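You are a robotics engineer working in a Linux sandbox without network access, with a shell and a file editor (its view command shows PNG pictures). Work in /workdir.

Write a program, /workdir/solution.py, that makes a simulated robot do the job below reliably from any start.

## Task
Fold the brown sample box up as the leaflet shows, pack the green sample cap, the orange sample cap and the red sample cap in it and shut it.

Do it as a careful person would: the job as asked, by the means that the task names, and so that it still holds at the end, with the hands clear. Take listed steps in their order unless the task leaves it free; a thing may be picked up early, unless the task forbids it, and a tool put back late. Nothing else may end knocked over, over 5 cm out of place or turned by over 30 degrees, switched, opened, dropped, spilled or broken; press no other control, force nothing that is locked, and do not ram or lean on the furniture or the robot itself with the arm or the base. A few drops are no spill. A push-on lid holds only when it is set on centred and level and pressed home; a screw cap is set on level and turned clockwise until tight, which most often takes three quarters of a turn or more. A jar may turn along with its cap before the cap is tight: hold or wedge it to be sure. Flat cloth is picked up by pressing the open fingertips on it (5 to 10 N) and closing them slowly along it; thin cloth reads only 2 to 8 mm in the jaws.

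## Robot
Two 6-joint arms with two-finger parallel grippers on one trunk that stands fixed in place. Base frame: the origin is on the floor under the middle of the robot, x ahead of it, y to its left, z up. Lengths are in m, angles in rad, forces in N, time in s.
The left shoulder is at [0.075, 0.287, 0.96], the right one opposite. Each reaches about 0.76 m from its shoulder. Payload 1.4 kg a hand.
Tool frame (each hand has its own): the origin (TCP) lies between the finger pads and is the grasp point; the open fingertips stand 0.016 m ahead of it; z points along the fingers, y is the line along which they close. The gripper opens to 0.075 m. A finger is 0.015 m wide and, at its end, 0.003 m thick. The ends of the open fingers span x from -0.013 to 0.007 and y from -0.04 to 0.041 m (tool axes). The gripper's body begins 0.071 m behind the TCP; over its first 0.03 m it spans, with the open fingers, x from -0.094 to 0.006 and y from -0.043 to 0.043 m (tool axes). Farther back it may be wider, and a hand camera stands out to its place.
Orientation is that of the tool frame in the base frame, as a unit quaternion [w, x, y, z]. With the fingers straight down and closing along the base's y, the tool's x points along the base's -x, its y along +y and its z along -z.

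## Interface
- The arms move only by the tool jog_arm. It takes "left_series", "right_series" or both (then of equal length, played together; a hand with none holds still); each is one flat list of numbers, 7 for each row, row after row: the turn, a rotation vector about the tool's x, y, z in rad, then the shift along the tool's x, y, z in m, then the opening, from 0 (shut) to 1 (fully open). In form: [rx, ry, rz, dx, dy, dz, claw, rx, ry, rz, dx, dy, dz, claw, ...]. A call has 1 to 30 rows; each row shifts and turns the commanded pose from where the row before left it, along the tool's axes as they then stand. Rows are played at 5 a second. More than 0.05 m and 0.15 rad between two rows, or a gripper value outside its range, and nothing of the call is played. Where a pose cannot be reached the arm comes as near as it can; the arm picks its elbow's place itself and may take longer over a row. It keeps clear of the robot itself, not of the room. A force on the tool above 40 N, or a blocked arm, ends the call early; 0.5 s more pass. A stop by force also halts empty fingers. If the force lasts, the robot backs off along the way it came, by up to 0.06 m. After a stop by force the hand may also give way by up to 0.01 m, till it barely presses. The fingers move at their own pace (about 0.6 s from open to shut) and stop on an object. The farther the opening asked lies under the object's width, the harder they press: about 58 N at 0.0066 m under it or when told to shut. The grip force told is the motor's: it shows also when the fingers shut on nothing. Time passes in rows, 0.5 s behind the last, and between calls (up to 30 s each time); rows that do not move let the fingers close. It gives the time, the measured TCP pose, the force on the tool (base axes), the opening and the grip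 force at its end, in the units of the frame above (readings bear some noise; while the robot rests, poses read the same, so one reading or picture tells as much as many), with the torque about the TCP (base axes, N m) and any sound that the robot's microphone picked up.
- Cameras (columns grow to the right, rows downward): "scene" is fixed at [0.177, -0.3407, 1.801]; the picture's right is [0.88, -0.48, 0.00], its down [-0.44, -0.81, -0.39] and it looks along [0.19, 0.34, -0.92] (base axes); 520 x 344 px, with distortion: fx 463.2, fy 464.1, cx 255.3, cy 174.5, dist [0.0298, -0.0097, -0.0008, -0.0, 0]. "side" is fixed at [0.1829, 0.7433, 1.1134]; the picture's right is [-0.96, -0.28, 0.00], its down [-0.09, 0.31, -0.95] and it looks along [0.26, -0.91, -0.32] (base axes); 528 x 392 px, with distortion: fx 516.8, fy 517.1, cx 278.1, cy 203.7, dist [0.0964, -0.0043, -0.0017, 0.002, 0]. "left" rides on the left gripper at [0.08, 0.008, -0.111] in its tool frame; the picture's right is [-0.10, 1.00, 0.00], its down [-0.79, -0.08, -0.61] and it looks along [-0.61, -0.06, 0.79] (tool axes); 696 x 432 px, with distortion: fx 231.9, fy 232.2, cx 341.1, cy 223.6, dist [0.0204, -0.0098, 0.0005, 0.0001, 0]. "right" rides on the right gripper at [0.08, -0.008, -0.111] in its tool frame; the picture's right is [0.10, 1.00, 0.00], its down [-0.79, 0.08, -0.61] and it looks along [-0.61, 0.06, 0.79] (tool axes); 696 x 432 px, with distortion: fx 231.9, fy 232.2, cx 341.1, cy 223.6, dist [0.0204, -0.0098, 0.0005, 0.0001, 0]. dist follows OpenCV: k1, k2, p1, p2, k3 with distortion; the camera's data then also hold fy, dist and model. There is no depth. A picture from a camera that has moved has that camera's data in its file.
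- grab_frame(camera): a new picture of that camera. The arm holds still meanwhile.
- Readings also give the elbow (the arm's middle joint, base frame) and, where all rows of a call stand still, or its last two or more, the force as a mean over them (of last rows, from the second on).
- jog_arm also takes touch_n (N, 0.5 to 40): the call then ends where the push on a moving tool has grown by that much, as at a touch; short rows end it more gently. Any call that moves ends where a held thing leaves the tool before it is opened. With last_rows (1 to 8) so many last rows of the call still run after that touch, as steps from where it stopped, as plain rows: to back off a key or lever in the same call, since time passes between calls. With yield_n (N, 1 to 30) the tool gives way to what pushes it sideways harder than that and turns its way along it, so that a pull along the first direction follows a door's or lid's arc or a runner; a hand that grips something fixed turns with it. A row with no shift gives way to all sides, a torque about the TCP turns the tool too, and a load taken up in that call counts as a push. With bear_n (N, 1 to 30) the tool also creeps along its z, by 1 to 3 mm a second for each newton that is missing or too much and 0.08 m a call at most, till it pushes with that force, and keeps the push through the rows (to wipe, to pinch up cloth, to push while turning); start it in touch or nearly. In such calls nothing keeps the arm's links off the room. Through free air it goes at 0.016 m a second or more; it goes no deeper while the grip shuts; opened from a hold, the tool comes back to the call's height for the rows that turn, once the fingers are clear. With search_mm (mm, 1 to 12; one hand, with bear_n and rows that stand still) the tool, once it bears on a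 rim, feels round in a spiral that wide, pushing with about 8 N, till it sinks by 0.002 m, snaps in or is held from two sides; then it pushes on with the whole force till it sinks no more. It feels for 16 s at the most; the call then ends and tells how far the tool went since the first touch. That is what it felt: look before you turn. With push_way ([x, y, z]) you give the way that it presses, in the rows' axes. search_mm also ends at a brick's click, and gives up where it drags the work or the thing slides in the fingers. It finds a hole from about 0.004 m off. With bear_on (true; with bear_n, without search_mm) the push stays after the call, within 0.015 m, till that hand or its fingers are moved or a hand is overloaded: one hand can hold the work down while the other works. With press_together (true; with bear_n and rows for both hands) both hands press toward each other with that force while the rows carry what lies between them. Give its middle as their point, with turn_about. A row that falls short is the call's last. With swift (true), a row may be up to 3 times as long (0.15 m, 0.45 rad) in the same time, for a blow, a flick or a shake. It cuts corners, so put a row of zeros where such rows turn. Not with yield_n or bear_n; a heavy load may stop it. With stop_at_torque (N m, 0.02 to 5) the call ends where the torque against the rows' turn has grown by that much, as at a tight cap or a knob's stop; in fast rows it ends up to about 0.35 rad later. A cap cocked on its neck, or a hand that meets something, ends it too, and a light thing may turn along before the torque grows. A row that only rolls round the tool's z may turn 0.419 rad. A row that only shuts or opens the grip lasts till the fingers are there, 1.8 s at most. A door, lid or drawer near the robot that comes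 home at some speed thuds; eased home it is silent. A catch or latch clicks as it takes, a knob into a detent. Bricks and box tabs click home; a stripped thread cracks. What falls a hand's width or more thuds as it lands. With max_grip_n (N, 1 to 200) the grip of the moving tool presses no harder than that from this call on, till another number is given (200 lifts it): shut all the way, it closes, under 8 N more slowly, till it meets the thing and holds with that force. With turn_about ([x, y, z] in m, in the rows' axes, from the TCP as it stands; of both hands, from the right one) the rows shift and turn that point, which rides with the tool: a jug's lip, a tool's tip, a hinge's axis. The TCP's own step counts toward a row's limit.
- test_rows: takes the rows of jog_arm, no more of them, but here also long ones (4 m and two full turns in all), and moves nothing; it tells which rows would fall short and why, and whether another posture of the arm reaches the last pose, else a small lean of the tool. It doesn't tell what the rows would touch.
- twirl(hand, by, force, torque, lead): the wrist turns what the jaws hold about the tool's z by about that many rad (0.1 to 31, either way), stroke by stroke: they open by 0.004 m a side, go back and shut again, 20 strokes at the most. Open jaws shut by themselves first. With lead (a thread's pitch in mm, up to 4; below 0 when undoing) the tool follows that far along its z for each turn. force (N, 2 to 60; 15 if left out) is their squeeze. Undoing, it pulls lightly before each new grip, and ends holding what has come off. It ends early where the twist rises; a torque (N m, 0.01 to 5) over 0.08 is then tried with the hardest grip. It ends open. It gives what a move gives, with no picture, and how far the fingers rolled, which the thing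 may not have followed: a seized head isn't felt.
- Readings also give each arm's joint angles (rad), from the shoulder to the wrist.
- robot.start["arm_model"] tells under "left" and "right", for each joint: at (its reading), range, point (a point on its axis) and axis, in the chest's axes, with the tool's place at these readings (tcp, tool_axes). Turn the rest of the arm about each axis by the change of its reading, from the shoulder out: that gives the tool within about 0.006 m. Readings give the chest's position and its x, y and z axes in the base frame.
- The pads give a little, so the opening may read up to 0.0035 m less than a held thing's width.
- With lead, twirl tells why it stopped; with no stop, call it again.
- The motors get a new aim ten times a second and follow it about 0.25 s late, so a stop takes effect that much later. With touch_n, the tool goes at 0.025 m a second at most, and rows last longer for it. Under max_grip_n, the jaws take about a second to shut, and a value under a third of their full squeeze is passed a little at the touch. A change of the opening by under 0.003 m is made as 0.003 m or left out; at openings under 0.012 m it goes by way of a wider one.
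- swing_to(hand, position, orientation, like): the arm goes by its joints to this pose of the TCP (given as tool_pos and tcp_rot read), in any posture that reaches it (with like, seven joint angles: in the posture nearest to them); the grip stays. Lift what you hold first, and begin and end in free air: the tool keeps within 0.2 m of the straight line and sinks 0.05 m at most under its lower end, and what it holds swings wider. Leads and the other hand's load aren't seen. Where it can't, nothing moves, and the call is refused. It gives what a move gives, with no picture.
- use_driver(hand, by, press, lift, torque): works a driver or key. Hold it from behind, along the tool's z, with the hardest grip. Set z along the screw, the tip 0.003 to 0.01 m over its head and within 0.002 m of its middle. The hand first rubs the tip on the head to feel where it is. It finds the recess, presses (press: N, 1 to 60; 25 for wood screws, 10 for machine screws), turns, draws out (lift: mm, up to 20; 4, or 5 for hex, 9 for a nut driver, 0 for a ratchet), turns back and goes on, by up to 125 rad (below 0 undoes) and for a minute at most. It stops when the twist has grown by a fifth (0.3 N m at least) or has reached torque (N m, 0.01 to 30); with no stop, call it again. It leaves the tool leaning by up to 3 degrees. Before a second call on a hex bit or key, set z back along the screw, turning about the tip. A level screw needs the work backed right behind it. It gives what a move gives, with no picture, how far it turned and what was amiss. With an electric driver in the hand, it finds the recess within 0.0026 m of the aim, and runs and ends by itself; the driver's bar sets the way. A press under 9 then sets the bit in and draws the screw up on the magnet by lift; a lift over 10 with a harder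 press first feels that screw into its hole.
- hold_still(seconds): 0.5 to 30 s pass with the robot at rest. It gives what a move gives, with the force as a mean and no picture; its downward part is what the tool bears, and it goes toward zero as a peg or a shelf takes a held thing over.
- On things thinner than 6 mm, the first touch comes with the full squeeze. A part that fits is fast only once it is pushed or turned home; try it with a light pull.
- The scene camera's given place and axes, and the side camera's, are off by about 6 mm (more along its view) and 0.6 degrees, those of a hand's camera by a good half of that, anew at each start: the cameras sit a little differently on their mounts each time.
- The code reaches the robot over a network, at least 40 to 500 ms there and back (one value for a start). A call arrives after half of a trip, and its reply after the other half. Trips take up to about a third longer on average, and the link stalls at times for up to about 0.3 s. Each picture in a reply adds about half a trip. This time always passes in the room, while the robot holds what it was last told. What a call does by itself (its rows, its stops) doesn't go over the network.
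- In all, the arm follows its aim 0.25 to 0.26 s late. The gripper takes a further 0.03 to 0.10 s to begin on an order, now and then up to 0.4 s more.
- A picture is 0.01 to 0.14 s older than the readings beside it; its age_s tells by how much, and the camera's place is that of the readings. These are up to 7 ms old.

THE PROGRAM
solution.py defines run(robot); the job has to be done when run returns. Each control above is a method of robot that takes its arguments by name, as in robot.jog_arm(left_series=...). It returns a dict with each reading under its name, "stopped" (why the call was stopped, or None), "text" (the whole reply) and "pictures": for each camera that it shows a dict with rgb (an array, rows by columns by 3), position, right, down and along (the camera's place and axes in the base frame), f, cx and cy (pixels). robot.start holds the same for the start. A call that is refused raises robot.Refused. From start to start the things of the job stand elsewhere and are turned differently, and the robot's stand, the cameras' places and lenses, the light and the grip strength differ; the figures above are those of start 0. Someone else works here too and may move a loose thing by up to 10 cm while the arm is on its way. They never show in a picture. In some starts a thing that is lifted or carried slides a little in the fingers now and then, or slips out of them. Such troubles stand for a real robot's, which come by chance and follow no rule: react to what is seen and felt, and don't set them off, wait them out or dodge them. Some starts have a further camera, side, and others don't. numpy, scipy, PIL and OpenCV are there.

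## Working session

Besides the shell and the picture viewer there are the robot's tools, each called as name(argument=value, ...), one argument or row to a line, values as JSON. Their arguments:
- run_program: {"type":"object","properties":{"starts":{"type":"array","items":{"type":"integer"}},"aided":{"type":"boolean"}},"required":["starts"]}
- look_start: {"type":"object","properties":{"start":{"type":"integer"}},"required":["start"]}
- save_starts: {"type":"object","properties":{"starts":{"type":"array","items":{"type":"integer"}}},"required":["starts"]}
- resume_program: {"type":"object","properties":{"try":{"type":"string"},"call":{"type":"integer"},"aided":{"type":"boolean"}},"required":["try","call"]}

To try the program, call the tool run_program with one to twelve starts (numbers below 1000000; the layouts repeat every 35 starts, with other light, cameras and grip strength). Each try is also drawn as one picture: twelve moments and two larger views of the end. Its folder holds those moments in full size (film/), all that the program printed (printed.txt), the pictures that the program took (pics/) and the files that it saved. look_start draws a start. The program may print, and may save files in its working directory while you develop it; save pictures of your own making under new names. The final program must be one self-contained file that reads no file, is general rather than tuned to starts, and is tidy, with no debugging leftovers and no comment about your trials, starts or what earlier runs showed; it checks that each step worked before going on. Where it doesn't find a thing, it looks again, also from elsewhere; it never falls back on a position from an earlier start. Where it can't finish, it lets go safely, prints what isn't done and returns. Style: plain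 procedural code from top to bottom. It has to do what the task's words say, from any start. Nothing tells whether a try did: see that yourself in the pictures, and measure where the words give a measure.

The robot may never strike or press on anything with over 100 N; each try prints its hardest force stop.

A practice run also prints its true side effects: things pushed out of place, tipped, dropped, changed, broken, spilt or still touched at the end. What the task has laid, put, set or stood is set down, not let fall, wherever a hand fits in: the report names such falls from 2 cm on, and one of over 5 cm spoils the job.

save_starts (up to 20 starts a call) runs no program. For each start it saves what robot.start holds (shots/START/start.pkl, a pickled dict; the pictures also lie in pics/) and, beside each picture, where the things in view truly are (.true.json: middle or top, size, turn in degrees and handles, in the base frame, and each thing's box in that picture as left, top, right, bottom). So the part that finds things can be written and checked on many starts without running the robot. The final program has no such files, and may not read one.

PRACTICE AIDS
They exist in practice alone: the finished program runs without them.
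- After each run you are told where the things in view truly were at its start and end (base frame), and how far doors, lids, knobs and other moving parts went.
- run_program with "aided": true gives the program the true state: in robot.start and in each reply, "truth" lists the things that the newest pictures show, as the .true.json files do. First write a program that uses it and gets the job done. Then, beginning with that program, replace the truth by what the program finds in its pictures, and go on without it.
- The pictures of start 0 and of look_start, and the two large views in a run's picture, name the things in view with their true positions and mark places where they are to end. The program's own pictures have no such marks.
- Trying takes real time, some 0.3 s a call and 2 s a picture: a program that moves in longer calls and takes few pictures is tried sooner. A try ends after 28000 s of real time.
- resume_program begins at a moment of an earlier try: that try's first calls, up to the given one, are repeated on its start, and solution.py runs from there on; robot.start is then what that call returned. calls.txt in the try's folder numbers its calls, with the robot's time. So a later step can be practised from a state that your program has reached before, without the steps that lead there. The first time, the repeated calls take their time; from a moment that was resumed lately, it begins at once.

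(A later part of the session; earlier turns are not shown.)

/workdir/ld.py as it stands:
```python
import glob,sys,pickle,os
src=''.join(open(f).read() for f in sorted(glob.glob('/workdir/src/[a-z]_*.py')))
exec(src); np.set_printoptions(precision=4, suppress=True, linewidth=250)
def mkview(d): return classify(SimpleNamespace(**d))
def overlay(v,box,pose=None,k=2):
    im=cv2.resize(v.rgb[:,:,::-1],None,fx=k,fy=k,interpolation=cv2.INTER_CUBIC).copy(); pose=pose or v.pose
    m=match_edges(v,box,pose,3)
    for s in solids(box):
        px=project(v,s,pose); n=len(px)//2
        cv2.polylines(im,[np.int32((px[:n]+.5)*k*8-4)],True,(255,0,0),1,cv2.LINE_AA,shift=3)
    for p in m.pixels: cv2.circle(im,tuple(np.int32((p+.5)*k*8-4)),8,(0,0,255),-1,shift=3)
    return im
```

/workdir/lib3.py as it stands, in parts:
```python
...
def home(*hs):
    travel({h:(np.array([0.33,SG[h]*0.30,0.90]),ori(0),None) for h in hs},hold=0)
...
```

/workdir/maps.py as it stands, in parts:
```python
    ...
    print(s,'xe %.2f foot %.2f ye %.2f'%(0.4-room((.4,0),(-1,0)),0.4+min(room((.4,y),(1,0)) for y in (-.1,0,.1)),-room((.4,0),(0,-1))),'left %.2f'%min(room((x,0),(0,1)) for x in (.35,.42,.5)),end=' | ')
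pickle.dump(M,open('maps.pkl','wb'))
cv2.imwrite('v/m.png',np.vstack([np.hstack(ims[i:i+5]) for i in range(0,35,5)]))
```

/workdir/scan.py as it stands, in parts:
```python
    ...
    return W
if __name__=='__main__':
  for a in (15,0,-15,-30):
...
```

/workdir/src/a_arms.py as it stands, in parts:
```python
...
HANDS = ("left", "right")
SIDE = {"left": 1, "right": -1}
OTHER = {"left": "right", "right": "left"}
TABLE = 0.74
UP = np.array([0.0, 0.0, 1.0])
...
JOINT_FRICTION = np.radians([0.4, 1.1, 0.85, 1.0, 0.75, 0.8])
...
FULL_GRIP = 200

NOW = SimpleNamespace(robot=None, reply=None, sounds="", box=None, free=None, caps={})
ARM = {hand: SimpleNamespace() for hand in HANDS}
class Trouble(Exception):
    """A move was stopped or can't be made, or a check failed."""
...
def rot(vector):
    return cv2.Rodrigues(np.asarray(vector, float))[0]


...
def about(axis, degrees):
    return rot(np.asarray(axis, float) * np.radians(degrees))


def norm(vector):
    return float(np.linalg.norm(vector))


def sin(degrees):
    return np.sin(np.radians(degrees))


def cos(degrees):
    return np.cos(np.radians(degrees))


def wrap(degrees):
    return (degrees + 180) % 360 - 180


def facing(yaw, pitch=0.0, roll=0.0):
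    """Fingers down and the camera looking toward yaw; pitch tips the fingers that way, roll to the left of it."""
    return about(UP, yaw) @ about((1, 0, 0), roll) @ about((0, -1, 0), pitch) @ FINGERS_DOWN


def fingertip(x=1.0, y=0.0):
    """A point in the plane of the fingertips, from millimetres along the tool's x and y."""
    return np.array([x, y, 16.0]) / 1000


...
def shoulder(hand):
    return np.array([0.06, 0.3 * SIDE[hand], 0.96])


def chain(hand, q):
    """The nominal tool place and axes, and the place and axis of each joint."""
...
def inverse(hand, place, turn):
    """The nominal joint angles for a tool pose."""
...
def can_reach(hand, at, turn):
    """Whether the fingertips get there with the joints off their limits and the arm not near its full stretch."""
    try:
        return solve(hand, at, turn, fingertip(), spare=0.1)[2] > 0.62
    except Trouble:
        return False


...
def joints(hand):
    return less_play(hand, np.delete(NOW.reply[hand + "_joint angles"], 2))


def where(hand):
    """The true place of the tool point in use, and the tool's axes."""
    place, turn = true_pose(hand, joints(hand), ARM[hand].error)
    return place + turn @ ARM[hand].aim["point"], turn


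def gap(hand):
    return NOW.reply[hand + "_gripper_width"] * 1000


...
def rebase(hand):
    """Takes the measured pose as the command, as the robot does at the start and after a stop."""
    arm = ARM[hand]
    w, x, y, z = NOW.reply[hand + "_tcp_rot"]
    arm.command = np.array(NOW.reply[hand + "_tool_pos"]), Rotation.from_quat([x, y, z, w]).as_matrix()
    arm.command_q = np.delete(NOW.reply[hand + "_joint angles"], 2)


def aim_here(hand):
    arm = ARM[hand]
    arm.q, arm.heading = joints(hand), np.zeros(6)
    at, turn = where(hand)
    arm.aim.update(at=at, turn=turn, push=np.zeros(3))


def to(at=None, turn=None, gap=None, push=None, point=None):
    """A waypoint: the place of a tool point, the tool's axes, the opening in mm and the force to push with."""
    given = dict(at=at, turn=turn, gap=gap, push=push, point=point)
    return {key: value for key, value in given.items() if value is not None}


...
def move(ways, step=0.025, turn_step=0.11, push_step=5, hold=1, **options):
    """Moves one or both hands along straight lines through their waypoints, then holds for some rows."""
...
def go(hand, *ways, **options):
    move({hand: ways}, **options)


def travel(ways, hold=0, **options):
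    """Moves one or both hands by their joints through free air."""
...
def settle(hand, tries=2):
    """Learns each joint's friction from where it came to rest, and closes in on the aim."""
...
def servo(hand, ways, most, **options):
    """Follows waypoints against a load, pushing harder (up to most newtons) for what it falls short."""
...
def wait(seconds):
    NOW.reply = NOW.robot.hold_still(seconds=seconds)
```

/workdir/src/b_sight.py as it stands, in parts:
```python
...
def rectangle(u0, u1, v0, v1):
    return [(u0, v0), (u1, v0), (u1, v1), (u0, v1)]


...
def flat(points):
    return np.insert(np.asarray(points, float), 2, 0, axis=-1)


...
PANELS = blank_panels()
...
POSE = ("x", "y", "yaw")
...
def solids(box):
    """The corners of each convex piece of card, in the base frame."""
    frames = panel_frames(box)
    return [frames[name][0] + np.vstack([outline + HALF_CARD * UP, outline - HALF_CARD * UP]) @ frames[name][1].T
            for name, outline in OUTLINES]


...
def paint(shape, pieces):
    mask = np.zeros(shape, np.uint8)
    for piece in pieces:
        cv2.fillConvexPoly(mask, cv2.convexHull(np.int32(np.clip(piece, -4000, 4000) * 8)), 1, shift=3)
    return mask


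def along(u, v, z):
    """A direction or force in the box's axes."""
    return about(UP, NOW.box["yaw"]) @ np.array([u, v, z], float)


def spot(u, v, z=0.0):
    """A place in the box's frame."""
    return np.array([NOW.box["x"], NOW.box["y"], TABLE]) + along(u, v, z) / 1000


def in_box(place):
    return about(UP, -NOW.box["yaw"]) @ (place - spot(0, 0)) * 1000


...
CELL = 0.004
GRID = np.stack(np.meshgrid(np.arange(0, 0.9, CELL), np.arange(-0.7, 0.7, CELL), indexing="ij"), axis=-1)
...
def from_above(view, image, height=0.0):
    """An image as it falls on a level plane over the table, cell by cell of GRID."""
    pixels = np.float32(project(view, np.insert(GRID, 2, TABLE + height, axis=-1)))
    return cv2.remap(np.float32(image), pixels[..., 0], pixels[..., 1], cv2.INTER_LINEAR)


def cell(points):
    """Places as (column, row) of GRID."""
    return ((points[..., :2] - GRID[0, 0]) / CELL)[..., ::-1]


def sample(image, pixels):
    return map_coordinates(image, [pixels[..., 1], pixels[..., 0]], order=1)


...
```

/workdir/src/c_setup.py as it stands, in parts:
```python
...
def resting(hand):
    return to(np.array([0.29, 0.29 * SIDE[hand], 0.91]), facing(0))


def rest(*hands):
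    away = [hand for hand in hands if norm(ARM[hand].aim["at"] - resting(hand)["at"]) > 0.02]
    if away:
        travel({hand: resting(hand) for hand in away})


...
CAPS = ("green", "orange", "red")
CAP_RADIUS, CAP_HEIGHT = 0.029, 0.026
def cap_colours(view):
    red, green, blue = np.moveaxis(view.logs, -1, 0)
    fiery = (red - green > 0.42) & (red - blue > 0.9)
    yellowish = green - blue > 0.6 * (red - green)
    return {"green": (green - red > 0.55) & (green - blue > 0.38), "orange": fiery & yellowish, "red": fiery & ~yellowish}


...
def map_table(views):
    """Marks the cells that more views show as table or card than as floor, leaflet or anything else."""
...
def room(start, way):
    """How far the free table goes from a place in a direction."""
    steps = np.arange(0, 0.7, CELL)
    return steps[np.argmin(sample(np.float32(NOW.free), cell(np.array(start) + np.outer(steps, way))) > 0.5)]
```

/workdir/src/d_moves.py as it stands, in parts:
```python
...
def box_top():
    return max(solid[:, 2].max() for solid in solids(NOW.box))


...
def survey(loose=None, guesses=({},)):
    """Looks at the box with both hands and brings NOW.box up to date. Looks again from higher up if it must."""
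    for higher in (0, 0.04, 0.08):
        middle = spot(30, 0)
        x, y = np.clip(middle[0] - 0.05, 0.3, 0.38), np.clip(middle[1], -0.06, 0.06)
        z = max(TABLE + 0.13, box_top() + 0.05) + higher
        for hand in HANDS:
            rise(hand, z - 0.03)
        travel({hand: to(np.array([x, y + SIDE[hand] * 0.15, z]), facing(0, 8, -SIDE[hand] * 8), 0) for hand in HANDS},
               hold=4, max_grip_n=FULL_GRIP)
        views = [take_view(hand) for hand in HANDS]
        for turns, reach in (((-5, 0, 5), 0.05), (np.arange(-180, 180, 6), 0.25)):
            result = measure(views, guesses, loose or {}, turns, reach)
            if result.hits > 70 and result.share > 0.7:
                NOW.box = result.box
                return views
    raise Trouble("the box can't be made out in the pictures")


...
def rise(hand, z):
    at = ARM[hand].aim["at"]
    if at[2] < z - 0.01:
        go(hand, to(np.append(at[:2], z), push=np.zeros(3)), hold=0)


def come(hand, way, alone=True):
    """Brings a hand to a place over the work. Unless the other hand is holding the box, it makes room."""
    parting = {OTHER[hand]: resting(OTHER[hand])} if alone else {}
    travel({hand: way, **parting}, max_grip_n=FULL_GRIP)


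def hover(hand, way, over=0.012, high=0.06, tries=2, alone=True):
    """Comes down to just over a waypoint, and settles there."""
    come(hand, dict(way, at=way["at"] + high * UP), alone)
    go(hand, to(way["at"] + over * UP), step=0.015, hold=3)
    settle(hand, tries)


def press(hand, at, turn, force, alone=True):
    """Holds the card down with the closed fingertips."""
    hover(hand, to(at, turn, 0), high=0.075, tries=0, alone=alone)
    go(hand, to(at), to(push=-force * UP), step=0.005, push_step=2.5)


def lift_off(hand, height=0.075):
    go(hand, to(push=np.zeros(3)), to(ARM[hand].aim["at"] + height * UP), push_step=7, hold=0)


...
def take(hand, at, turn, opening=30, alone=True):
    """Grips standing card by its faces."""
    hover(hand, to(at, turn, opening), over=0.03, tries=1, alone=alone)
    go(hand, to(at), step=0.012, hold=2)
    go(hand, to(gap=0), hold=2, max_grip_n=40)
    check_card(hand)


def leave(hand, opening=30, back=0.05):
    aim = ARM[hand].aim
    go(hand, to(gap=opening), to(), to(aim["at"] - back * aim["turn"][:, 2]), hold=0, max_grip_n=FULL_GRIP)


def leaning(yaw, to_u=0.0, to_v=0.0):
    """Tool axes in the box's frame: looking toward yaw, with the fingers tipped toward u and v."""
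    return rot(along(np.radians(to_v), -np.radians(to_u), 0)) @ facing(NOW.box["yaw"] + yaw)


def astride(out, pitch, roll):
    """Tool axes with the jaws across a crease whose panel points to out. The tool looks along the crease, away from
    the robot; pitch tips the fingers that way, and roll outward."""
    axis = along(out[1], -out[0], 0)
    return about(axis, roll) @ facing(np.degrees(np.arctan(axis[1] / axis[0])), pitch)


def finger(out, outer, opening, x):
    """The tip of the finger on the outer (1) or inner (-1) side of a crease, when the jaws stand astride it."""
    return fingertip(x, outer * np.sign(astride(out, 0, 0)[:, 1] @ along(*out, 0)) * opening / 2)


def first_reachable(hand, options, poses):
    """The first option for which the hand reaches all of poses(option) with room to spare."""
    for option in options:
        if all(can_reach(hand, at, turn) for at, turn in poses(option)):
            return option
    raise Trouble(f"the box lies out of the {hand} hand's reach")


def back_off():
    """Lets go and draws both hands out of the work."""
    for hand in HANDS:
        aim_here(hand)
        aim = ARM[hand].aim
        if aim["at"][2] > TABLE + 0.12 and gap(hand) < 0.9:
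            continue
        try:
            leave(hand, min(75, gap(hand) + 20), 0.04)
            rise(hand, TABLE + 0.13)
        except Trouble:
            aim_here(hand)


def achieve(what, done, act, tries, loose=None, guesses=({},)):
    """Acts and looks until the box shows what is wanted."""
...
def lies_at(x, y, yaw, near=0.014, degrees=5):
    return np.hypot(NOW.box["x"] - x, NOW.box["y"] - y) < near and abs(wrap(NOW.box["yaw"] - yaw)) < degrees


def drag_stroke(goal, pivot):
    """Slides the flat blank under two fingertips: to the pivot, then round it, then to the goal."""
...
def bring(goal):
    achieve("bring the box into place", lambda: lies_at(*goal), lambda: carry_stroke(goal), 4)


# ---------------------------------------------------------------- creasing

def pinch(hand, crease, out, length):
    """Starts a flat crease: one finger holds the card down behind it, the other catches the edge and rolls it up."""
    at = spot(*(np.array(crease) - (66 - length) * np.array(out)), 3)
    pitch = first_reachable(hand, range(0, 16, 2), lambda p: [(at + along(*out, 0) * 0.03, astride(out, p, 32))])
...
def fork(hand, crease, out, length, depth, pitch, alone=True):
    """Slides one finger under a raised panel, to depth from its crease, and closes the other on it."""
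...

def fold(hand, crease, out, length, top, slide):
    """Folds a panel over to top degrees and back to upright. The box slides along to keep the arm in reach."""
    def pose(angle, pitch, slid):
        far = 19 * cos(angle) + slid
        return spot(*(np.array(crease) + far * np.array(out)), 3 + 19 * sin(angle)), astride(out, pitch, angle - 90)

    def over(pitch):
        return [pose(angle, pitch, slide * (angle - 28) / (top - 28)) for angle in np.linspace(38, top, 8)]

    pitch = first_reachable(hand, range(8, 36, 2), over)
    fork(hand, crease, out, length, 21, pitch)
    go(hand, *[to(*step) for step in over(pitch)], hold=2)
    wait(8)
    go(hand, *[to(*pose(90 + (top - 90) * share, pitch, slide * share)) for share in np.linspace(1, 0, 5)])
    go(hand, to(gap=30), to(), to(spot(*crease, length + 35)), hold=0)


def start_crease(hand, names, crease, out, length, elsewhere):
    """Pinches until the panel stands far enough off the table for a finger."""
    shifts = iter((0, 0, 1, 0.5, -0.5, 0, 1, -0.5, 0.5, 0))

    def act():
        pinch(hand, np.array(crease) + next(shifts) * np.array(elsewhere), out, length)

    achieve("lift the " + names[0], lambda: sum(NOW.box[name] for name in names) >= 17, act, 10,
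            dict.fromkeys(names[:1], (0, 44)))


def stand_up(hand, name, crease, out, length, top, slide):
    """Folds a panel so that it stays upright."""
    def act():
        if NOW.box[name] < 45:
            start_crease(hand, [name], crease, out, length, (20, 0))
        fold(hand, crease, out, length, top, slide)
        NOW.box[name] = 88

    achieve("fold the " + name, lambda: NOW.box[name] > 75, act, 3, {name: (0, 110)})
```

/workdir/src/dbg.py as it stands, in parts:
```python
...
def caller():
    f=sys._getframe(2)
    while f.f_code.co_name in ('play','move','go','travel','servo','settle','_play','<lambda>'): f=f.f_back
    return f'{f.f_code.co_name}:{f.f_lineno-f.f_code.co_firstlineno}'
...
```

```bash
cd /workdir && cat > src/e_caps.py <<'EOF'

# ---------------------------------------------------------------- handling the caps

# x, y, z in the tool frame and radius: the open fingertips, the gripper's body, the wrist and the camera
HAND_BALLS = np.array([(-5, -39, 6, 8), (-5, 39, 6, 8), (-70, -25, -90, 24), (-70, 25, -90, 24), (-15, -25, -90, 24),
                       (-15, 25, -90, 24), (-44, 0, -166, 42), (88, 0, -111, 34)]) / 1000
GRIP_HEIGHT = TABLE + 0.009
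SLOTS = {"green": (-11, -59), "orange": (24, 0), "red": (-11, 59)}


def distances(marked):
    """For each cell of GRID, how far it is to the nearest marked one."""
    return distance_transform_edt(marked == 0) * CELL if marked.any() else np.ones(marked.shape)


def footprint(pieces):
    return paint(GRID.shape[:2], [cell(piece) for piece in pieces])


def table_edges():
    """The x of the table's near edge, the x where the free table ends ahead, and the y of its right edge."""
    far = 0.4 + min(room((0.4, y), (1, 0)) for y in (-0.1, 0, 0.1))
    return 0.4 - room((0.4, 0), (-1, 0)), far, -room((0.4, 0), (0, -1))


def obstacles(colour):
    """What stands around a cap, as name -> (top, distance map)."""
    near, _, right = table_edges()
    x, y = np.moveaxis(GRID, -1, 0)
    tops = [(solid[:, 2].max() - TABLE, solid) for solid in solids(NOW.box)]
    caps = [np.linalg.norm(GRID - place, axis=-1) - CAP_RADIUS for other, place in NOW.caps.items() if other != colour]
    return {"leaflets": (TABLE + 0.27, distances(~NOW.free & (x > near + 0.08) & (y > right + 0.05))),
            "trunk": (0.842, distances((x < 0.154) & (np.abs(y) < 0.373))),
            "walls": (TABLE + 0.046, distances(footprint([solid for top, solid in tops if top > 0.012]))),
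            "lid": (box_top(), distances(footprint([solid for top, solid in tops if top > 0.055]))),
            "caps": (TABLE + CAP_HEIGHT, np.min(caps + [np.ones(x.shape)], axis=0))}


def crowding(around, path):
    """A cost that grows as the hand, along a path, comes within 2 cm of what stands around."""
    balls = np.array([at + (HAND_BALLS[:, :3] - fingertip()) @ turn.T for at, turn in path])
    gaps = [np.maximum(sample(far, cell(balls)), balls[..., 2] - top) - HAND_BALLS[:, 3] for top, far in around.values()]
    return (np.maximum(0, 1 - np.array(gaps) / 0.02) ** 2).sum()


def plan_carry(colour, goal, end_yaw=None):
    """The hand and the path that carry a cap low and level to its goal with the most room."""
    start, around = NOW.caps[colour], obstacles(colour)
    elbowed = np.array([min(start[0], goal[0]), max(tuple(start), tuple(goal))[1]])
    options = []
    for detour, corner in enumerate(((start + goal) / 2, elbowed)):
        track = np.vstack([np.linspace(start, corner, 9), np.linspace(corner, goal, 9)[1:]])
        lifts = np.interp(sample(around["walls"][1], cell(track)), (0.055, 0.085), (0.054, 0.034))
        places = np.column_stack([np.vstack([start, track, goal]), GRIP_HEIGHT + np.r_[0, lifts, 0.002]])
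        for pitch in (0, 10, 20, 30):
            for yaw in range(-90, 91, 15):
                yaws = np.interp(range(len(places)), (3, 15), (yaw, yaw if end_yaw is None else end_yaw))
                path = [(at, facing(heading, pitch)) for at, heading in zip(places, yaws)]
                options.append((crowding(around, path) + 0.1 * detour + pitch / 100 + abs(yaw) / 1000, path))
    for _, path in sorted(options, key=lambda option: option[0]):
        for hand in HANDS[::1 if start[1] + goal[1] > 0 else -1]:
            if all(can_reach(hand, *step) for step in path + [(path[0][0] + 0.07 * UP, path[0][1])]):
                return hand, path
    raise Trouble(f"the {colour} cap is out of reach")


def locate(colour):
    """Looks for a cap from several places over the table."""
    for x, y in ((0.29, 0.29), (0.36, 0.12), (0.22, 0.42)):
        for hand in HANDS:
            rise(hand, box_top() + 0.04)
        z = max(TABLE + 0.17, box_top() + 0.05)
        travel({hand: to(np.array([x, y * SIDE[hand], z]), facing(0), 75) for hand in HANDS}, hold=3)
        place = find_cap([take_view(camera) for camera in ("scene", *HANDS)], colour)
        if place is not None:
            NOW.caps[colour] = place
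            return
    raise Trouble(f"the {colour} cap isn't to be seen")


def check_cap(hand):
    if not 50 < gap(hand) < 62:
        raise Trouble(f"the {hand} hand isn't holding the cap")


def carry_cap(colour, goal, end_yaw):
    hand, path = plan_carry(colour, goal, end_yaw)
    at, turn = path[0]
    come(hand, to(at + max(0.12, box_top() + 0.03 - TABLE) * UP, turn, 75))
    go(hand, to(at + 0.07 * UP), hold=4)
    seen = find_cap([take_view(hand)], colour)
    if seen is None or norm(seen - at[:2]) > 0.025:
        raise Trouble("it isn't where it was")
    at = np.append(seen, at[2])
    go(hand, to(at + 0.026 * UP), step=0.015, hold=2)
    settle(hand, tries=1)
    go(hand, to(at), step=0.008, hold=2)
    if where(hand)[0][2] > at[2] + 0.006:
        raise Trouble("the fingers don't get down beside it")
    go(hand, to(gap=0), hold=3, max_grip_n=15)
    check_cap(hand)
    go(hand, to(np.append(seen, path[1][0][2])), *[to(*step) for step in path[2:-1]], hold=2)
    check_cap(hand)
    settle(hand, tries=1)
    go(hand, to(path[-1][0]), step=0.008, hold=2)
    check_cap(hand)
    if where(hand)[0][2] > GRIP_HEIGHT + 0.009:
        raise Trouble("it doesn't get down to its place")
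    NOW.caps[colour] = where(hand)[0][:2]
    go(hand, to(gap=66), to(), to(path[-1][0] + 0.04 * UP), to(path[-1][0] + 0.1 * UP), hold=0, max_grip_n=FULL_GRIP)


def move_cap(colour, goal, end_yaw=None):
    """Sets a cap down at a goal; finds it anew if it has been moved or has slipped."""
    for _ in range(6):
        try:
            return carry_cap(colour, goal, end_yaw)
        except (Trouble, NOW.robot.Refused) as trouble:
            print(f"{colour} cap: {trouble}")
            back_off()
        locate(colour)
    raise Trouble(f"couldn't move the {colour} cap")


def working_area(route):
    """The distance of each cell from where the box, and the hands lying low beside it, will pass."""
    pieces = []
    poses = [[NOW.box[key] for key in POSE]] + [NOW.places[name] for name in route]
    for a, b in zip(poses, poses[1:]):
        for share in np.linspace(0, 1, 12):
            pose = np.add(a, share * np.array([b[0] - a[0], b[1] - a[1], wrap(b[2] - a[2])]))
            pieces += solids({**NOW.box, **dict(zip(POSE, pose))})
    for name, (x, y, yaw) in zip(route, poses[1:]):
        pieces += [flat([x, y]) + flat(zone) / 1000 @ about(UP, yaw).T for zone in LOW_ZONES.get(name, [])]
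    return distances(footprint(pieces))


def clear_way(route):
    """Parks the caps away from where the box will be worked on."""
    leeway = np.minimum(working_area(route), 0.07)
    reach = np.min([np.linalg.norm(GRID - shoulder(hand)[:2], axis=-1) for hand in HANDS], axis=0)
    for colour in CAPS * 2:
        place, around = NOW.caps[colour], obstacles(colour)
        fits = ((distances(~NOW.free) > 0.045) & (around["leaflets"][1] > 0.06) & (around["caps"][1] > 0.055)
                & (reach > 0.17) & (reach < 0.57) & (GRID[..., 0] > 0.2) & (GRID[..., 1] * place[1] > 0))
        worth = np.where(fits, leeway - 0.04 * np.linalg.norm(GRID - place, axis=-1), -1)
        if worth.max() > sample(leeway, cell(place[None]))[0] + 0.012:
            move_cap(colour, GRID.reshape(-1, 2)[worth.argmax()])
EOF
cat > src/f_steps.py <<'EOF'

# ---------------------------------------------------------------- the steps

FRONTWARD, LIDWARD = (-1, 0), (1, 0)
# Where a hand lies low on the table beside the box, for each of the box's working places
LOW_ZONES = {"left side": [rectangle(-90, 130, -270, 0), rectangle(-155, 262, -200, 0)],
             "right side": [rectangle(-90, 130, 0, 270), rectangle(-155, 262, 0, 200)],
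             "left wing": [rectangle(55, 275, -255, 0)], "right wing": [rectangle(55, 275, 0, 255)],
             "across": [rectangle(-280, 385, -100, 110)]}
ROUTE = ("right side", "left side", "right side", "across", "left wing", "right wing", "across")


def set_up():
    """Calibrates, finds the table and the caps, and chooses where the box is to lie for each step."""
    views = calibrate()
    map_table(views[1:])
    for colour in CAPS:
        NOW.caps[colour] = find_cap(views, colour)
        if NOW.caps[colour] is None:
            locate(colour)
    near, far, right = table_edges()
    y = np.clip(right + 0.35, -0.05, 0.06)
    NOW.places = {"across": (np.clip(near + 0.19, 0.34, 0.42), y, 98)}
    for hand, s in SIDE.items():
        NOW.places[hand + " side"] = np.clip(far - 0.2, 0.385, 0.41), -s * 0.035, 180 - s * 14
        NOW.places[hand + " wing"] = np.clip(far - 0.135, 0.44, 0.46), -s * 0.07, 180 - s * 30
    NOW.places["pivot"] = np.clip(min(near + 0.15, far - 0.255), 0.33, 0.43), y / 2


def fold_sides():
    """The blank is turned lid toward the robot, so that each hand has the other-named side next to it."""
    clear_way(ROUTE)
    for hand in HANDS[::-1]:
        goal = NOW.places[hand + " side"]
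        if hand == "right":
            achieve("turn the blank round", lambda: lies_at(*goal), lambda: drag_stroke(goal, NOW.places["pivot"]), 14)
        bring(goal)
        out = (0, -SIDE[hand])
        stand_up(hand, OTHER[hand] + " side", (20, out[1] * 101.5), out, 41, slide=70)


def fold_ear(hand, name):
    """Grips an ear from above and twists it in, while the other hand holds the base down."""
    side, end = SIDE[OTHER[hand]], PANELS[name][2][0]
    hinge = np.array([end * 63.2, side * (101.5 + 22.5 * cos(NOW.box[OTHER[hand] + " side"]))])

    def pose(angle):
        way = np.array([end * cos(angle), -side * sin(angle)])
        return spot(*hinge + 33 * way, 24), leaning(np.degrees(np.arctan2(*way[::-1])), min(0, angle / 9 - 10))

    start = first_reachable(hand, np.arange(max(0, NOW.box[name]), 120, 3), lambda angle: [pose(angle)])
    press(OTHER[hand], spot(0, -side * 60, 3), leaning(180, -5, side * 27), 8)
    take(hand, pose((start + NOW.box[name]) / 2)[0], pose(start)[1], 40, alone=False)
    go(hand, *[to(*pose(angle)) for angle in np.linspace(start + 10, 147, 9)], turn_step=0.14, hold=2)
    wait(8)
    go(hand, *[to(*pose(angle)) for angle in np.linspace(147, 87, 4)], turn_step=0.14)
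    leave(hand)
    lift_off(OTHER[hand])
    NOW.box[name] = 87


def fold_ears():
    for hand in HANDS[::-1]:
        for name in (OTHER[hand] + " front ear", OTHER[hand] + " back ear"):
            bring(NOW.places[OTHER[hand] + " side"])
            achieve("fold the " + name, lambda: NOW.box[name] > 70, lambda: fold_ear(hand, name), 3, {name: (-30, 100)})


def on_front(front, top, far, off=0.0, v=0.0):
    """A place on the straight inner wall: far from its crease, and off its outer face."""
    angle = front + top
    return spot(-66.7 - 41 * cos(front) - (6.8 + far) * cos(angle) - off * sin(angle), v,
                1.5 + 41 * sin(front) + (6.8 + far) * sin(angle) - off * cos(angle))


def hold_for_front():
    press("left", spot(25, -25, 3), leaning(-110, -38, -8), 16)


def raise_front():
    """Takes the inner wall and lifts the whole front by it, pulling inward so that the base crease takes the bend."""
    def way(front, force):
        top = 20 - front / 10
        return to(on_front(front, top, 15, v=12), astride(FRONTWARD, 18, front + top - 90),
                  push=force * along(sin(front), 0, cos(front)))

    start_crease("right", ["top", "inner"], (-111, 10), FRONTWARD, 43.5, (0, 20))
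    hold_for_front()
    fork("right", (-66.7, 12), FRONTWARD, 88, 66, 18, alone=False)
    go("right", *[way(front, 3.5) for front in np.linspace(12, 93, 8)], hold=2)
    wait(6)
    go("right", *[way(front, 0) for front in np.linspace(90, 55, 4)])
    leave("right", back=0.045)
    lift_off("left")
    NOW.box.update(front=52, top=16)


def roll_front():
    """One finger rolls the inner wall over and down; the jaws squeeze both walls together and press the tabs home."""
    def way(at, lean, opening, push=None):
        return to(at, astride(FRONTWARD, 12, -lean), opening, push, finger(FRONTWARD, -1, opening + 3, 5))

    def over(front, top, lean, opening, force, off=3):
        return way(on_front(front, top, 27, off), lean, opening, force * along(sin(front + top), 0, cos(front + top)))

    def inside(z, opening, lean=0):
        return way(spot(opening - 66.7, 0, z), lean, opening)

    hold_for_front()
    front, top = NOW.box["front"], NOW.box["top"] + NOW.box["inner"]
    if top < 70:
        first = over(front, top, 50, 45, 0, off=14)
        come("right", dict(first, at=first["at"] + along(-0.02, 0, 0.04)), alone=False)
        go("right", first, hold=2)
        go("right", over(front + 3, top + 4, 50, 45, 0), over(72, top + 6, 48, 45, 1.5), over(90, top + 9, 45, 45, 3),
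           over(90, 60, 38, 45, 4.5), over(90, 75, 30, 42, 5), over(90, 90, 22, 40, 4), step=0.01, hold=0)
    else:
        hover("right", way(spot(-70, 0, 52), 35, 43), over=0, alone=False)
        go("right", way(spot(-50, 0, 54), 30, 43, along(2, 0, 0)), way(spot(-31, 0, 48), 24, 41, along(2, 0, -1)), step=0.01)
    servo("right", [inside(36, 35, 12), inside(28, 33, 4), inside(21, 31), inside(16, 29), inside(15, 27)], 14, step=0.008)
    go("right", *[inside(14, opening) for opening in (23, 19, 15, 10)], step=0.008)
    go("right", to(gap=0))
    go("right", to(), max_grip_n=12)
    for force in (12, 20, 26, 32):
        go("right", to(push=-force * UP), push_step=3, hold=2)
        if "click" in NOW.sounds:
            break
    go("right", to(push=np.zeros(3)), hold=0)
    leave("right", 35, 0.06)
    press("right", spot(-62, 0, 45), astride(FRONTWARD, 12, 0), 22, alone=False)
    lift_off("right")
    lift_off("left")


def fold_front():
    clear_way(ROUTE[3:])
    bring(NOW.places["across"])
    achieve("raise the front wall", lambda: NOW.box["front"] > 35, raise_front, 3, {"front": (0, 90), "top": (0, 60)})
    achieve("roll the front wall over and lock it", lambda: NOW.box["front"] > 82, roll_front, 5,
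            {"front": (30, 94), "top": (0, 92)},
            ({}, dict(front=89, top=88, inner=92), dict(front=52, top=54, inner=63)))


def fold_wings():
    """The wings and the flap are creased while the lid still lies on the table, which bears it."""
    for hand in HANDS:
        bring(NOW.places[hand + " wing"])
        out = (0, -SIDE[hand])
        stand_up(hand, OTHER[hand] + " wing", (170, out[1] * 97), out, 32.5, slide=45)
    bring(NOW.places["across"])
    stand_up("left", "flap", (230.5, -5), LIDWARD, 32, top=100)


def on_lid(back, lid, far, off=0.0, v=0.0):
    """A place on the lid: far from its crease, and off its inner face."""
    angle = back + lid
    return spot(66.6 + 41 * cos(back) + far * cos(angle) - off * sin(angle), v,
                1.5 + 41 * sin(back) + far * sin(angle) + off * cos(angle))


def lift_lid():
    """Lifts the lid off the table by the near wing, close to the back wall so that its crease takes the bend."""
    def way(back):
        return to(on_lid(back, 0, 45, 13, 97), facing(NOW.box["yaw"] + 180, 42 - 0.86 * back))

    press("right", spot(8, -35, 3), leaning(-90, 33), 15)
    take("left", way(0)["at"], way(0)["turn"], alone=False)
    servo("left", [way(back) for back in np.linspace(12, 50, 4)], 6)
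    wait(6)
    go("left", *[dict(way(back), push=np.zeros(3)) for back in (40, 30, 20)])
    leave("left")
    lift_off("right")
    NOW.box["back"] = 22


def behind_lid(back, lid, opening=0, force=None):
    """The left hand against the lid's outside. With the jaws open, the second finger backs the back wall."""
    angle = back + lid
    lean = np.interp(angle, (30, 90, 108, 147, 153, 168, 180), (62, 48, 40, 33, 33, 26, 22))
    push = None if force is None else force * along(-sin(angle), 0, cos(angle))
    return to(on_lid(back, lid, np.interp(angle, (20, 75), (90, 62)), -1.5), astride(LIDWARD, max(2, 15 - angle / 7), -lean),
              opening, push, finger(LIDWARD, -1, opening + 3, 4))


def push_lid_upright():
    """Pushes the back wall up from behind the lid, while the right hand holds the front wall down."""
    back, lid = NOW.box["back"], NOW.box["lid"]
    press("right", spot(-62.5, 0, 44), leaning(-90, 35, -10), 15)
    go("right", to(push=along(2.5, 0, -15)))
    first = behind_lid(back - 14, lid)
    come("left", dict(first, at=first["at"] + along(0.08, 0, 0.07)), alone=False)
    go("left", to(first["at"] + along(0.06, 0, 0.007)), first, step=0.015)
    go("left", *[behind_lid(angle, max(lid, 0), force=1) for angle in np.linspace(back, 90, 6)], step=0.015)


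def draw_back(hand, u):
    aim = ARM[hand].aim
    go(hand, to(aim["at"] + along(u / 1000, 0, 0.02), push=np.zeros(3)), hold=0)


def raise_lid():
    if NOW.box["back"] + NOW.box["lid"] < 15:
        return lift_lid()
    push_lid_upright()
    go("left", behind_lid(90, 4, force=1.5))
    wait(8)
    go("left", *[behind_lid(angle, 0, force=0) for angle in (80, 65, 50, 35)], step=0.015)
    draw_back("left", 70)
    lift_off("right")
    NOW.box["back"] = 52


def fold_back():
    """Caps on the lid's side are first brought round to the front, while the way over the box is still open."""
    for colour in CAPS:
        if in_box(flat(NOW.caps[colour]))[0] > 60:
            move_cap(colour, spot(-130, 0)[:2])
    survey()
    achieve("raise the back wall", lambda: NOW.box["back"] > 40, raise_lid, 5, {"back": (0, 90), "lid": (-10, 50)})


def is_packed(view, colour):
    seen = GRID[from_above(view, cap_colours(view)[colour], CAP_HEIGHT) > 0.5]
    places = np.array([in_box(flat(place))[:2] for place in seen]).reshape(-1, 2)
    return (np.linalg.norm(places - SLOTS[colour], axis=1) < 34).sum() > 120


def pack():
    loose = CAPS
    for _ in range(3):
        for colour in loose:
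            move_cap(colour, spot(*SLOTS[colour])[:2], NOW.box["yaw"] - 90)
            survey()
        travel({"right": to(spot(0, -30, 120), leaning(-90), 75), "left": resting("left")}, hold=4)
        view = take_view("right")
        loose = [colour for colour in CAPS if not is_packed(view, colour)]
        if not loose:
            return
        for colour in loose:
            locate(colour)
    raise Trouble("the caps don't all lie in the box")


def close_lid():
    """The left hand lowers the lid; a right fingertip bends the flap in and leads it down behind the front wall."""
    push_lid_upright()
    lid = max(NOW.box["lid"], 2)
    go("left", behind_lid(90, lid, 72, 1.5), hold=3)
    servo("left", [behind_lid(90, angle, 72) for angle in np.linspace(lid, 57, 5)[1:]], 4.5, step=0.012)
    go("right", to(push=np.zeros(3)), to(spot(-115, 0, 75)), to(spot(-90, 0, 105), astride(FRONTWARD, 12, -48)), hold=0)
    servo("left", [behind_lid(90, 63, 72)] * 2, 4.5, step=0.012)
    go("right", to(spot(-70, 0, 99)), hold=3)
    settle("right", tries=1)
    go("right", to(spot(-62, 0, 90)), to(spot(-54, 0, 83), push=along(2.5, 0, -1)), to(spot(-48, 0, 78), push=along(3.5, 0, 0)),
       step=0.005, hold=2)
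    for lid, u, z in ((69, -48, 68), (74, -49, 58), (79, -51, 49)):
        move({"left": [behind_lid(90, lid, 72, 4.5)], "right": [to(spot(u, 0, z))]}, step=0.005)
    move({"left": [behind_lid(90, 84, 72, 8)], "right": [to(spot(-72, 0, 58), push=np.zeros(3))]}, step=0.008, hold=2)
    draw_back("right", -40)
    go("left", behind_lid(90, 90, 72, 10), step=0.008, push_step=2.5)
    wait(8)
    go("left", to(push=np.zeros(3)), to(ARM["left"].aim["at"] + along(0.004, 0, 0.01)), hold=2)
    go("left", to(ARM["left"].aim["at"] + along(0.02, 0, 0.07)), hold=0)


def shut():
    bring(NOW.places["across"])
    achieve("shut the lid", lambda: NOW.box["back"] > 80 and NOW.box["back"] + NOW.box["lid"] > 173, close_lid, 5,
            {"back": (30, 94), "lid": (-10, 100)}, ({}, dict(back=88, lid=94, flap=84), dict(back=55, lid=55, flap=57)))


STEPS = (("finding the things", set_up), ("the sides", fold_sides), ("the ears", fold_ears),
         ("the front wall", fold_front), ("the wings and the flap", fold_wings), ("the back wall", fold_back),
         ("packing the caps", pack), ("shutting the lid", shut))
EOF
cat > src/z_run.py <<'EOF'


def begin(robot):
    NOW.robot, NOW.reply = robot, robot.start
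    for hand, arm in ARM.items():
        arm.error, arm.friction = np.zeros(17), np.array([JOINT_FRICTION, JOINT_FRICTION])
        arm.aim = dict(gap=gap(hand), point=fingertip())
        rebase(hand)
        aim_here(hand)


def run(robot):
    begin(robot)
    for done, (_, step) in enumerate(STEPS):
        try:
            step()
        except (Trouble, robot.Refused) as trouble:
            print(f"Stopped: {trouble}. Not done: {', '.join(name for name, _ in STEPS[done:])}.")
            back_off()
            return
    rest(*HANDS)
    print("The box is folded, packed and shut.")
EOF
python3 - <<'EOF'
import re
p='/workdir/src/a_arms.py'; s=open(p).read()
s=s.replace('box=None, free=None, caps={})','box=None, free=None, caps={}, places={})'); open(p,'w').write(s)
p='/workdir/src/d_moves.py'; s=open(p).read()
a=s.index('def fold(hand'); b=s.index('def start_crease')
s=s[:a]+'''def fold(hand, crease, out, length, top, slide):
    """Folds a panel over to top degrees and eases it back. The box slides along to keep the arm in reach."""
    def pose(angle, pitch, slid):
        far = 19 * cos(angle) + slid
        return spot(*(np.array(crease) + far * np.array(out)), 3 + 19 * sin(angle)), astride(out, pitch, angle - 90)

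    def over(pitch):
        return [pose(angle, pitch, slide * (angle - 28) / (top - 28)) for angle in np.linspace(38, top, 8)]

    pitch = first_reachable(hand, range(8, 36, 2), over)
    fork(hand, crease, out, length, 21, pitch)
    go(hand, *[to(*step) for step in over(pitch)], hold=2)
    wait(8)
    go(hand, *[to(*pose(top * (KEPT + (1 - KEPT) * share), pitch, slide * share)) for share in np.linspace(1, 0, 5)])
    leave(hand)


'''+s[b:]
a=s.index('def stand_up')
s=s[:a]+'''def stand_up(hand, name, crease, out, length, top=152, slide=0):
    """Folds a panel to top degrees, so that it springs back to where it is wanted."""
    def act():
        start_crease(hand, [name], crease, out, length, 20 * np.abs(out[::-1]))
        fold(hand, crease, out, length, top, slide)
        NOW.box[name] = top * KEPT

    ears = {child: (-30, 20) for child, panel in PANELS.items() if panel[0] == name}
    achieve("fold the " + name, lambda: NOW.box[name] > top * KEPT - 12, act, 3, {name: (0, 110), **ears})
'''
s=s.replace('''# ---------------------------------------------------------------- creasing
''','''# ---------------------------------------------------------------- creasing

KEPT = 0.585  # the share of a fold that stays when the card is let go

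''')
s=s.replace("high=0.075, tries=0, alone=alone","high=0.075, tries=1, alone=alone")
s=s.replace('''        try:
            leave(hand, min(75''','''        try:
            if 50 < gap(hand) < 62 and aim["gap"] == 0:
                go(hand, to(np.append(aim["at"][:2], max(TABLE + 0.011, aim["at"][2] - 0.06))), step=0.008)
            leave(hand, min(75''')
s=s.replace('''                NOW.box = result.box
                return views''','''                NOW.box = result.box
                return''')
open(p,'w').write(s)
EOF
cat > dry2.py <<'EOF'
"dry run with an ideal robot: reach and clearances.  dry2.py [-v] layouts"
import sys
exec(open('ld.py').read())
MAPS=pickle.load(open('maps.pkl','rb'))
def spheres(h,q,w):
    p,R,O,A=chain(h,q); L=[(x,y,-90,22) for x in(-75,-44,-13) for y in(-24,24)]+[(88,0,-111,32),(40,0,-115,12),(-44,0,-130,35),(-44,0,-166,40)]
    L+=[(x,s*(w/2+t),z,r) for s in(1,-1) for x,t,z,r in((-2,0,4,8),(-10,0,-18,14),(-22,-4,-48,22))]
    L=np.array(L)/1e3; C=list(p+L[:,:3]@R.T); r=list(L[:,3])
    for t in np.linspace(0,1,6): C.append(O[3]+(O[2]-O[3])*t); r.append(0.04)
    K=np.vstack([p+np.array(((-20,0,-45),(-80,0,-86),(-10,0,-86),(80,0,-111),(-44,0,-120),(-44,0,-166)))/1e3@R.T,O[3]])
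    return np.array(C),np.array(r),K
RB=np.array([44,51,35,28,40,45,45])/1e3; RA=np.array([25,23,22,0,54,67,45])/1e3
def body(k): return (np.linalg.norm(np.maximum(np.c_[k[:,0]-0.154,np.abs(k[:,1])-0.373,k[:,2]-0.842],0),axis=1)-RB).min()
def wedge(C,foot,y0,y1,xs):
    "distance to an A-frame: foot x, half width xs, y range, 0.26 high"
    dx=np.abs(C[:,0]-foot-xs); z=C[:,2]-TABLE; n=np.array([0.26,xs])/np.hypot(0.26,xs)
    d=np.where(z>0.26,np.hypot(dx,z-0.26),(dx-xs)*n[0]+z*n[1]); dy=np.maximum(np.maximum(y0-C[:,1],C[:,1]-y1),0)
    return np.where(dy>0,np.hypot(np.maximum(d,0),dy),d)
def caller():
    f=sys._getframe(1); L=[]
    while f.f_code.co_name!='run':
        if f.f_code.co_name not in ('play','move','go','travel','servo','settle','<lambda>','jog_arm','achieve','act'): L.append(f.f_code.co_name)
        f=f.f_back
    return '<'.join(L[:4])
class Fake:
    class Refused(Exception): pass
    def __init__(s):
        s.q={h:inverse(h,np.array([0.29,SIDE[h]*0.29,0.93]),facing(0)) for h in HANDS}; s.c={h:chain(h,q)[:2] for h,q in s.q.items()}; s.w={h:1 for h in s.q}; s.t=0; s.start=s.read(); s.worst={}; s.pics=0
    def read(s):
        r={'t':s.t,'text':'heard: click','stopped':None}
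        for h,q in s.q.items():
            p,R=chain(h,q)[:2]; r.update({h+'_tool_pos':p,h+'_tcp_rot':np.roll(Rotation.from_matrix(R).as_quat(),1),h+'_joint angles':np.insert(q,2,0),h+'_gripper_width':max(0.003,s.w[h]*0.075)})
        return r
    def jog_arm(s,**kw):
        rows={h:np.reshape(kw[h+'_series'],(-1,7)) for h in s.q if h+'_series' in kw}; who=caller()
        for i in range(len(next(iter(rows.values())))):
            s.t+=0.2
            for h,r in rows.items():
                p,R=s.c[h]; s.c[h]=(p+R@r[i,3:6],R@rot(r[i,:3])); s.w[h]=r[i,6]; qc=inverse(h,*s.c[h]); s.q[h]=np.clip(s.q[h],qc-JOINT_FRICTION,qc+JOINT_FRICTION)
            (A,a,KA),(B,b,KB)=[spheres(h,s.q[h],s.w[h]*75) for h in s.q]
            m={'arms':min((np.linalg.norm(A[:,None]-B,axis=2)-a[:,None]-b).min(),(np.linalg.norm(KA[:,None]-KB,axis=2)-RA[:,None]-RA).min())-0.012,'plate':min(body(KA),body(KB))}
            C=np.vstack([A,B]); r=np.r_[a,b]; hi=np.r_[0:10,22:32]
            m['table']=(C[hi,2]-TABLE-r[hi]).min()+0.005
            m['leafL']=(wedge(C,s.xe+0.2,s.ye+0.78,2,0.1)-r).min(); m['leafB']=(wedge(C,s.foot,-0.3,0.15,0.1)-r).min()
            if 'cap' not in who: m['caps']=min((np.hypot(np.maximum(np.linalg.norm(C[:,:2]-p,axis=1)-0.029,0),np.maximum(C[:,2]-TABLE-0.026,0))-r).min() for p in NOW.caps.values()) if NOW.caps else 1
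            S=[x for x in solids(NOW.box) if x[:,2].max()>TABLE+0.015]
            if S:
                Pp=np.vstack([np.linspace(x[j],x[(j+1)%len(x)],8) for x in S for j in range(len(x))]); hb=np.r_[0:10,16:32,38:44]
                m['box']=(np.linalg.norm(C[hb,None]-Pp,axis=2)-r[hb,None]).min()
            for k,v in m.items(): s.worst[who,k]=min(s.worst.get((who,k),1),v)
        s.t+=1.2; return s.read()
    def hold_still(s,seconds): s.t+=seconds; return s.read()
def one(n):
    global calibrate,map_table,find_cap,take_view,measure,check_cap,is_packed,table_edges
    box,caps,free=MAPS[n]; F=Fake(); NOW.free=free; NOW.caps={}; NOW.box=dict(box)
    xe,foot,ye=_edges(); F.xe,F.foot,F.ye=xe,foot,ye; x,y=np.moveaxis(GRID,-1,0)
    free=free|((y>0.2)&(y<0.62)&(x>xe)&(x<xe+0.45)); free&=~((y>ye+0.78)&(x>xe+0.2)&(x<xe+0.42)); NOW.free=free
    calibrate=lambda:[0]; map_table=lambda v:0; check_cap=lambda h:0; is_packed=lambda *a:True
    find_cap=lambda v,c: NOW.caps.get(c,np.array(caps[CAPS.index(c)]))
    def take_view(c): F.pics+=1; F.t+=0.5
    def measure(views,guesses,loose,turns,reach):
        b=dict(NOW.box)
        if len(guesses)>1: b.update(guesses[1])
        for k,r in loose.items():
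            if r==(0,44): b[k]+=9
        return SimpleNamespace(box=b,hits=99,share=1)
    moves=[]
    global carry_cap
    def carry_cap(c,g,y): moves.append(f"{c[0]}{np.round(NOW.caps[c]*100).astype(int)}>{np.round(g*100).astype(int)}"); return _cc(c,g,y)
    print(f'--- {n} xe {xe:.2f} foot {foot:.2f} ye {ye:.2f} yaw {box["yaw"]:.0f}'); run(F)
    print(f'   t {F.t:.0f} pics {F.pics}',' '.join(moves[:-4]))
    for (who,k),v in F.worst.items():
        if v<(0.03 if '-v' in sys.argv else 0.008): print(f'      {k} {v*1e3:.0f} {who}')
_edges=table_edges; _cc=carry_cap
if __name__=='__main__':
    L=[int(a) for a in sys.argv[1:] if a.isdigit()] or range(35)
    for n in L: one(n)
EOF
time python3 dry2.py 0
```

```text
--- 0 xe 0.19 foot 0.66 ye -0.39 yaw 2
bring the box into place: the left arm can't reach [0.509 0.02  0.838]
bring the box into place: the left arm can't reach [0.509 0.02  0.838]
bring the box into place: the left arm can't reach [0.509 0.02  0.838]
bring the box into place: the left arm can't reach [0.509 0.02  0.838]
Stopped: couldn't bring the box into place. Not done: the wings and the flap, the back wall, packing the caps, shutting the lid.
   t 875 pics 65 
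      plate -17 drag_stroke<fold_sides
      plate -5 take<fold_ear<fold_ears
      plate -1 fold_ear<fold_ears
      box 7 pinch<start_crease<raise_front<fold_front
      box 8 press<roll_front<fold_front
      box 8 lift_off<roll_front<fold_front
real	0m4.872s
user	0m4.911s
sys	0m0.076s
```

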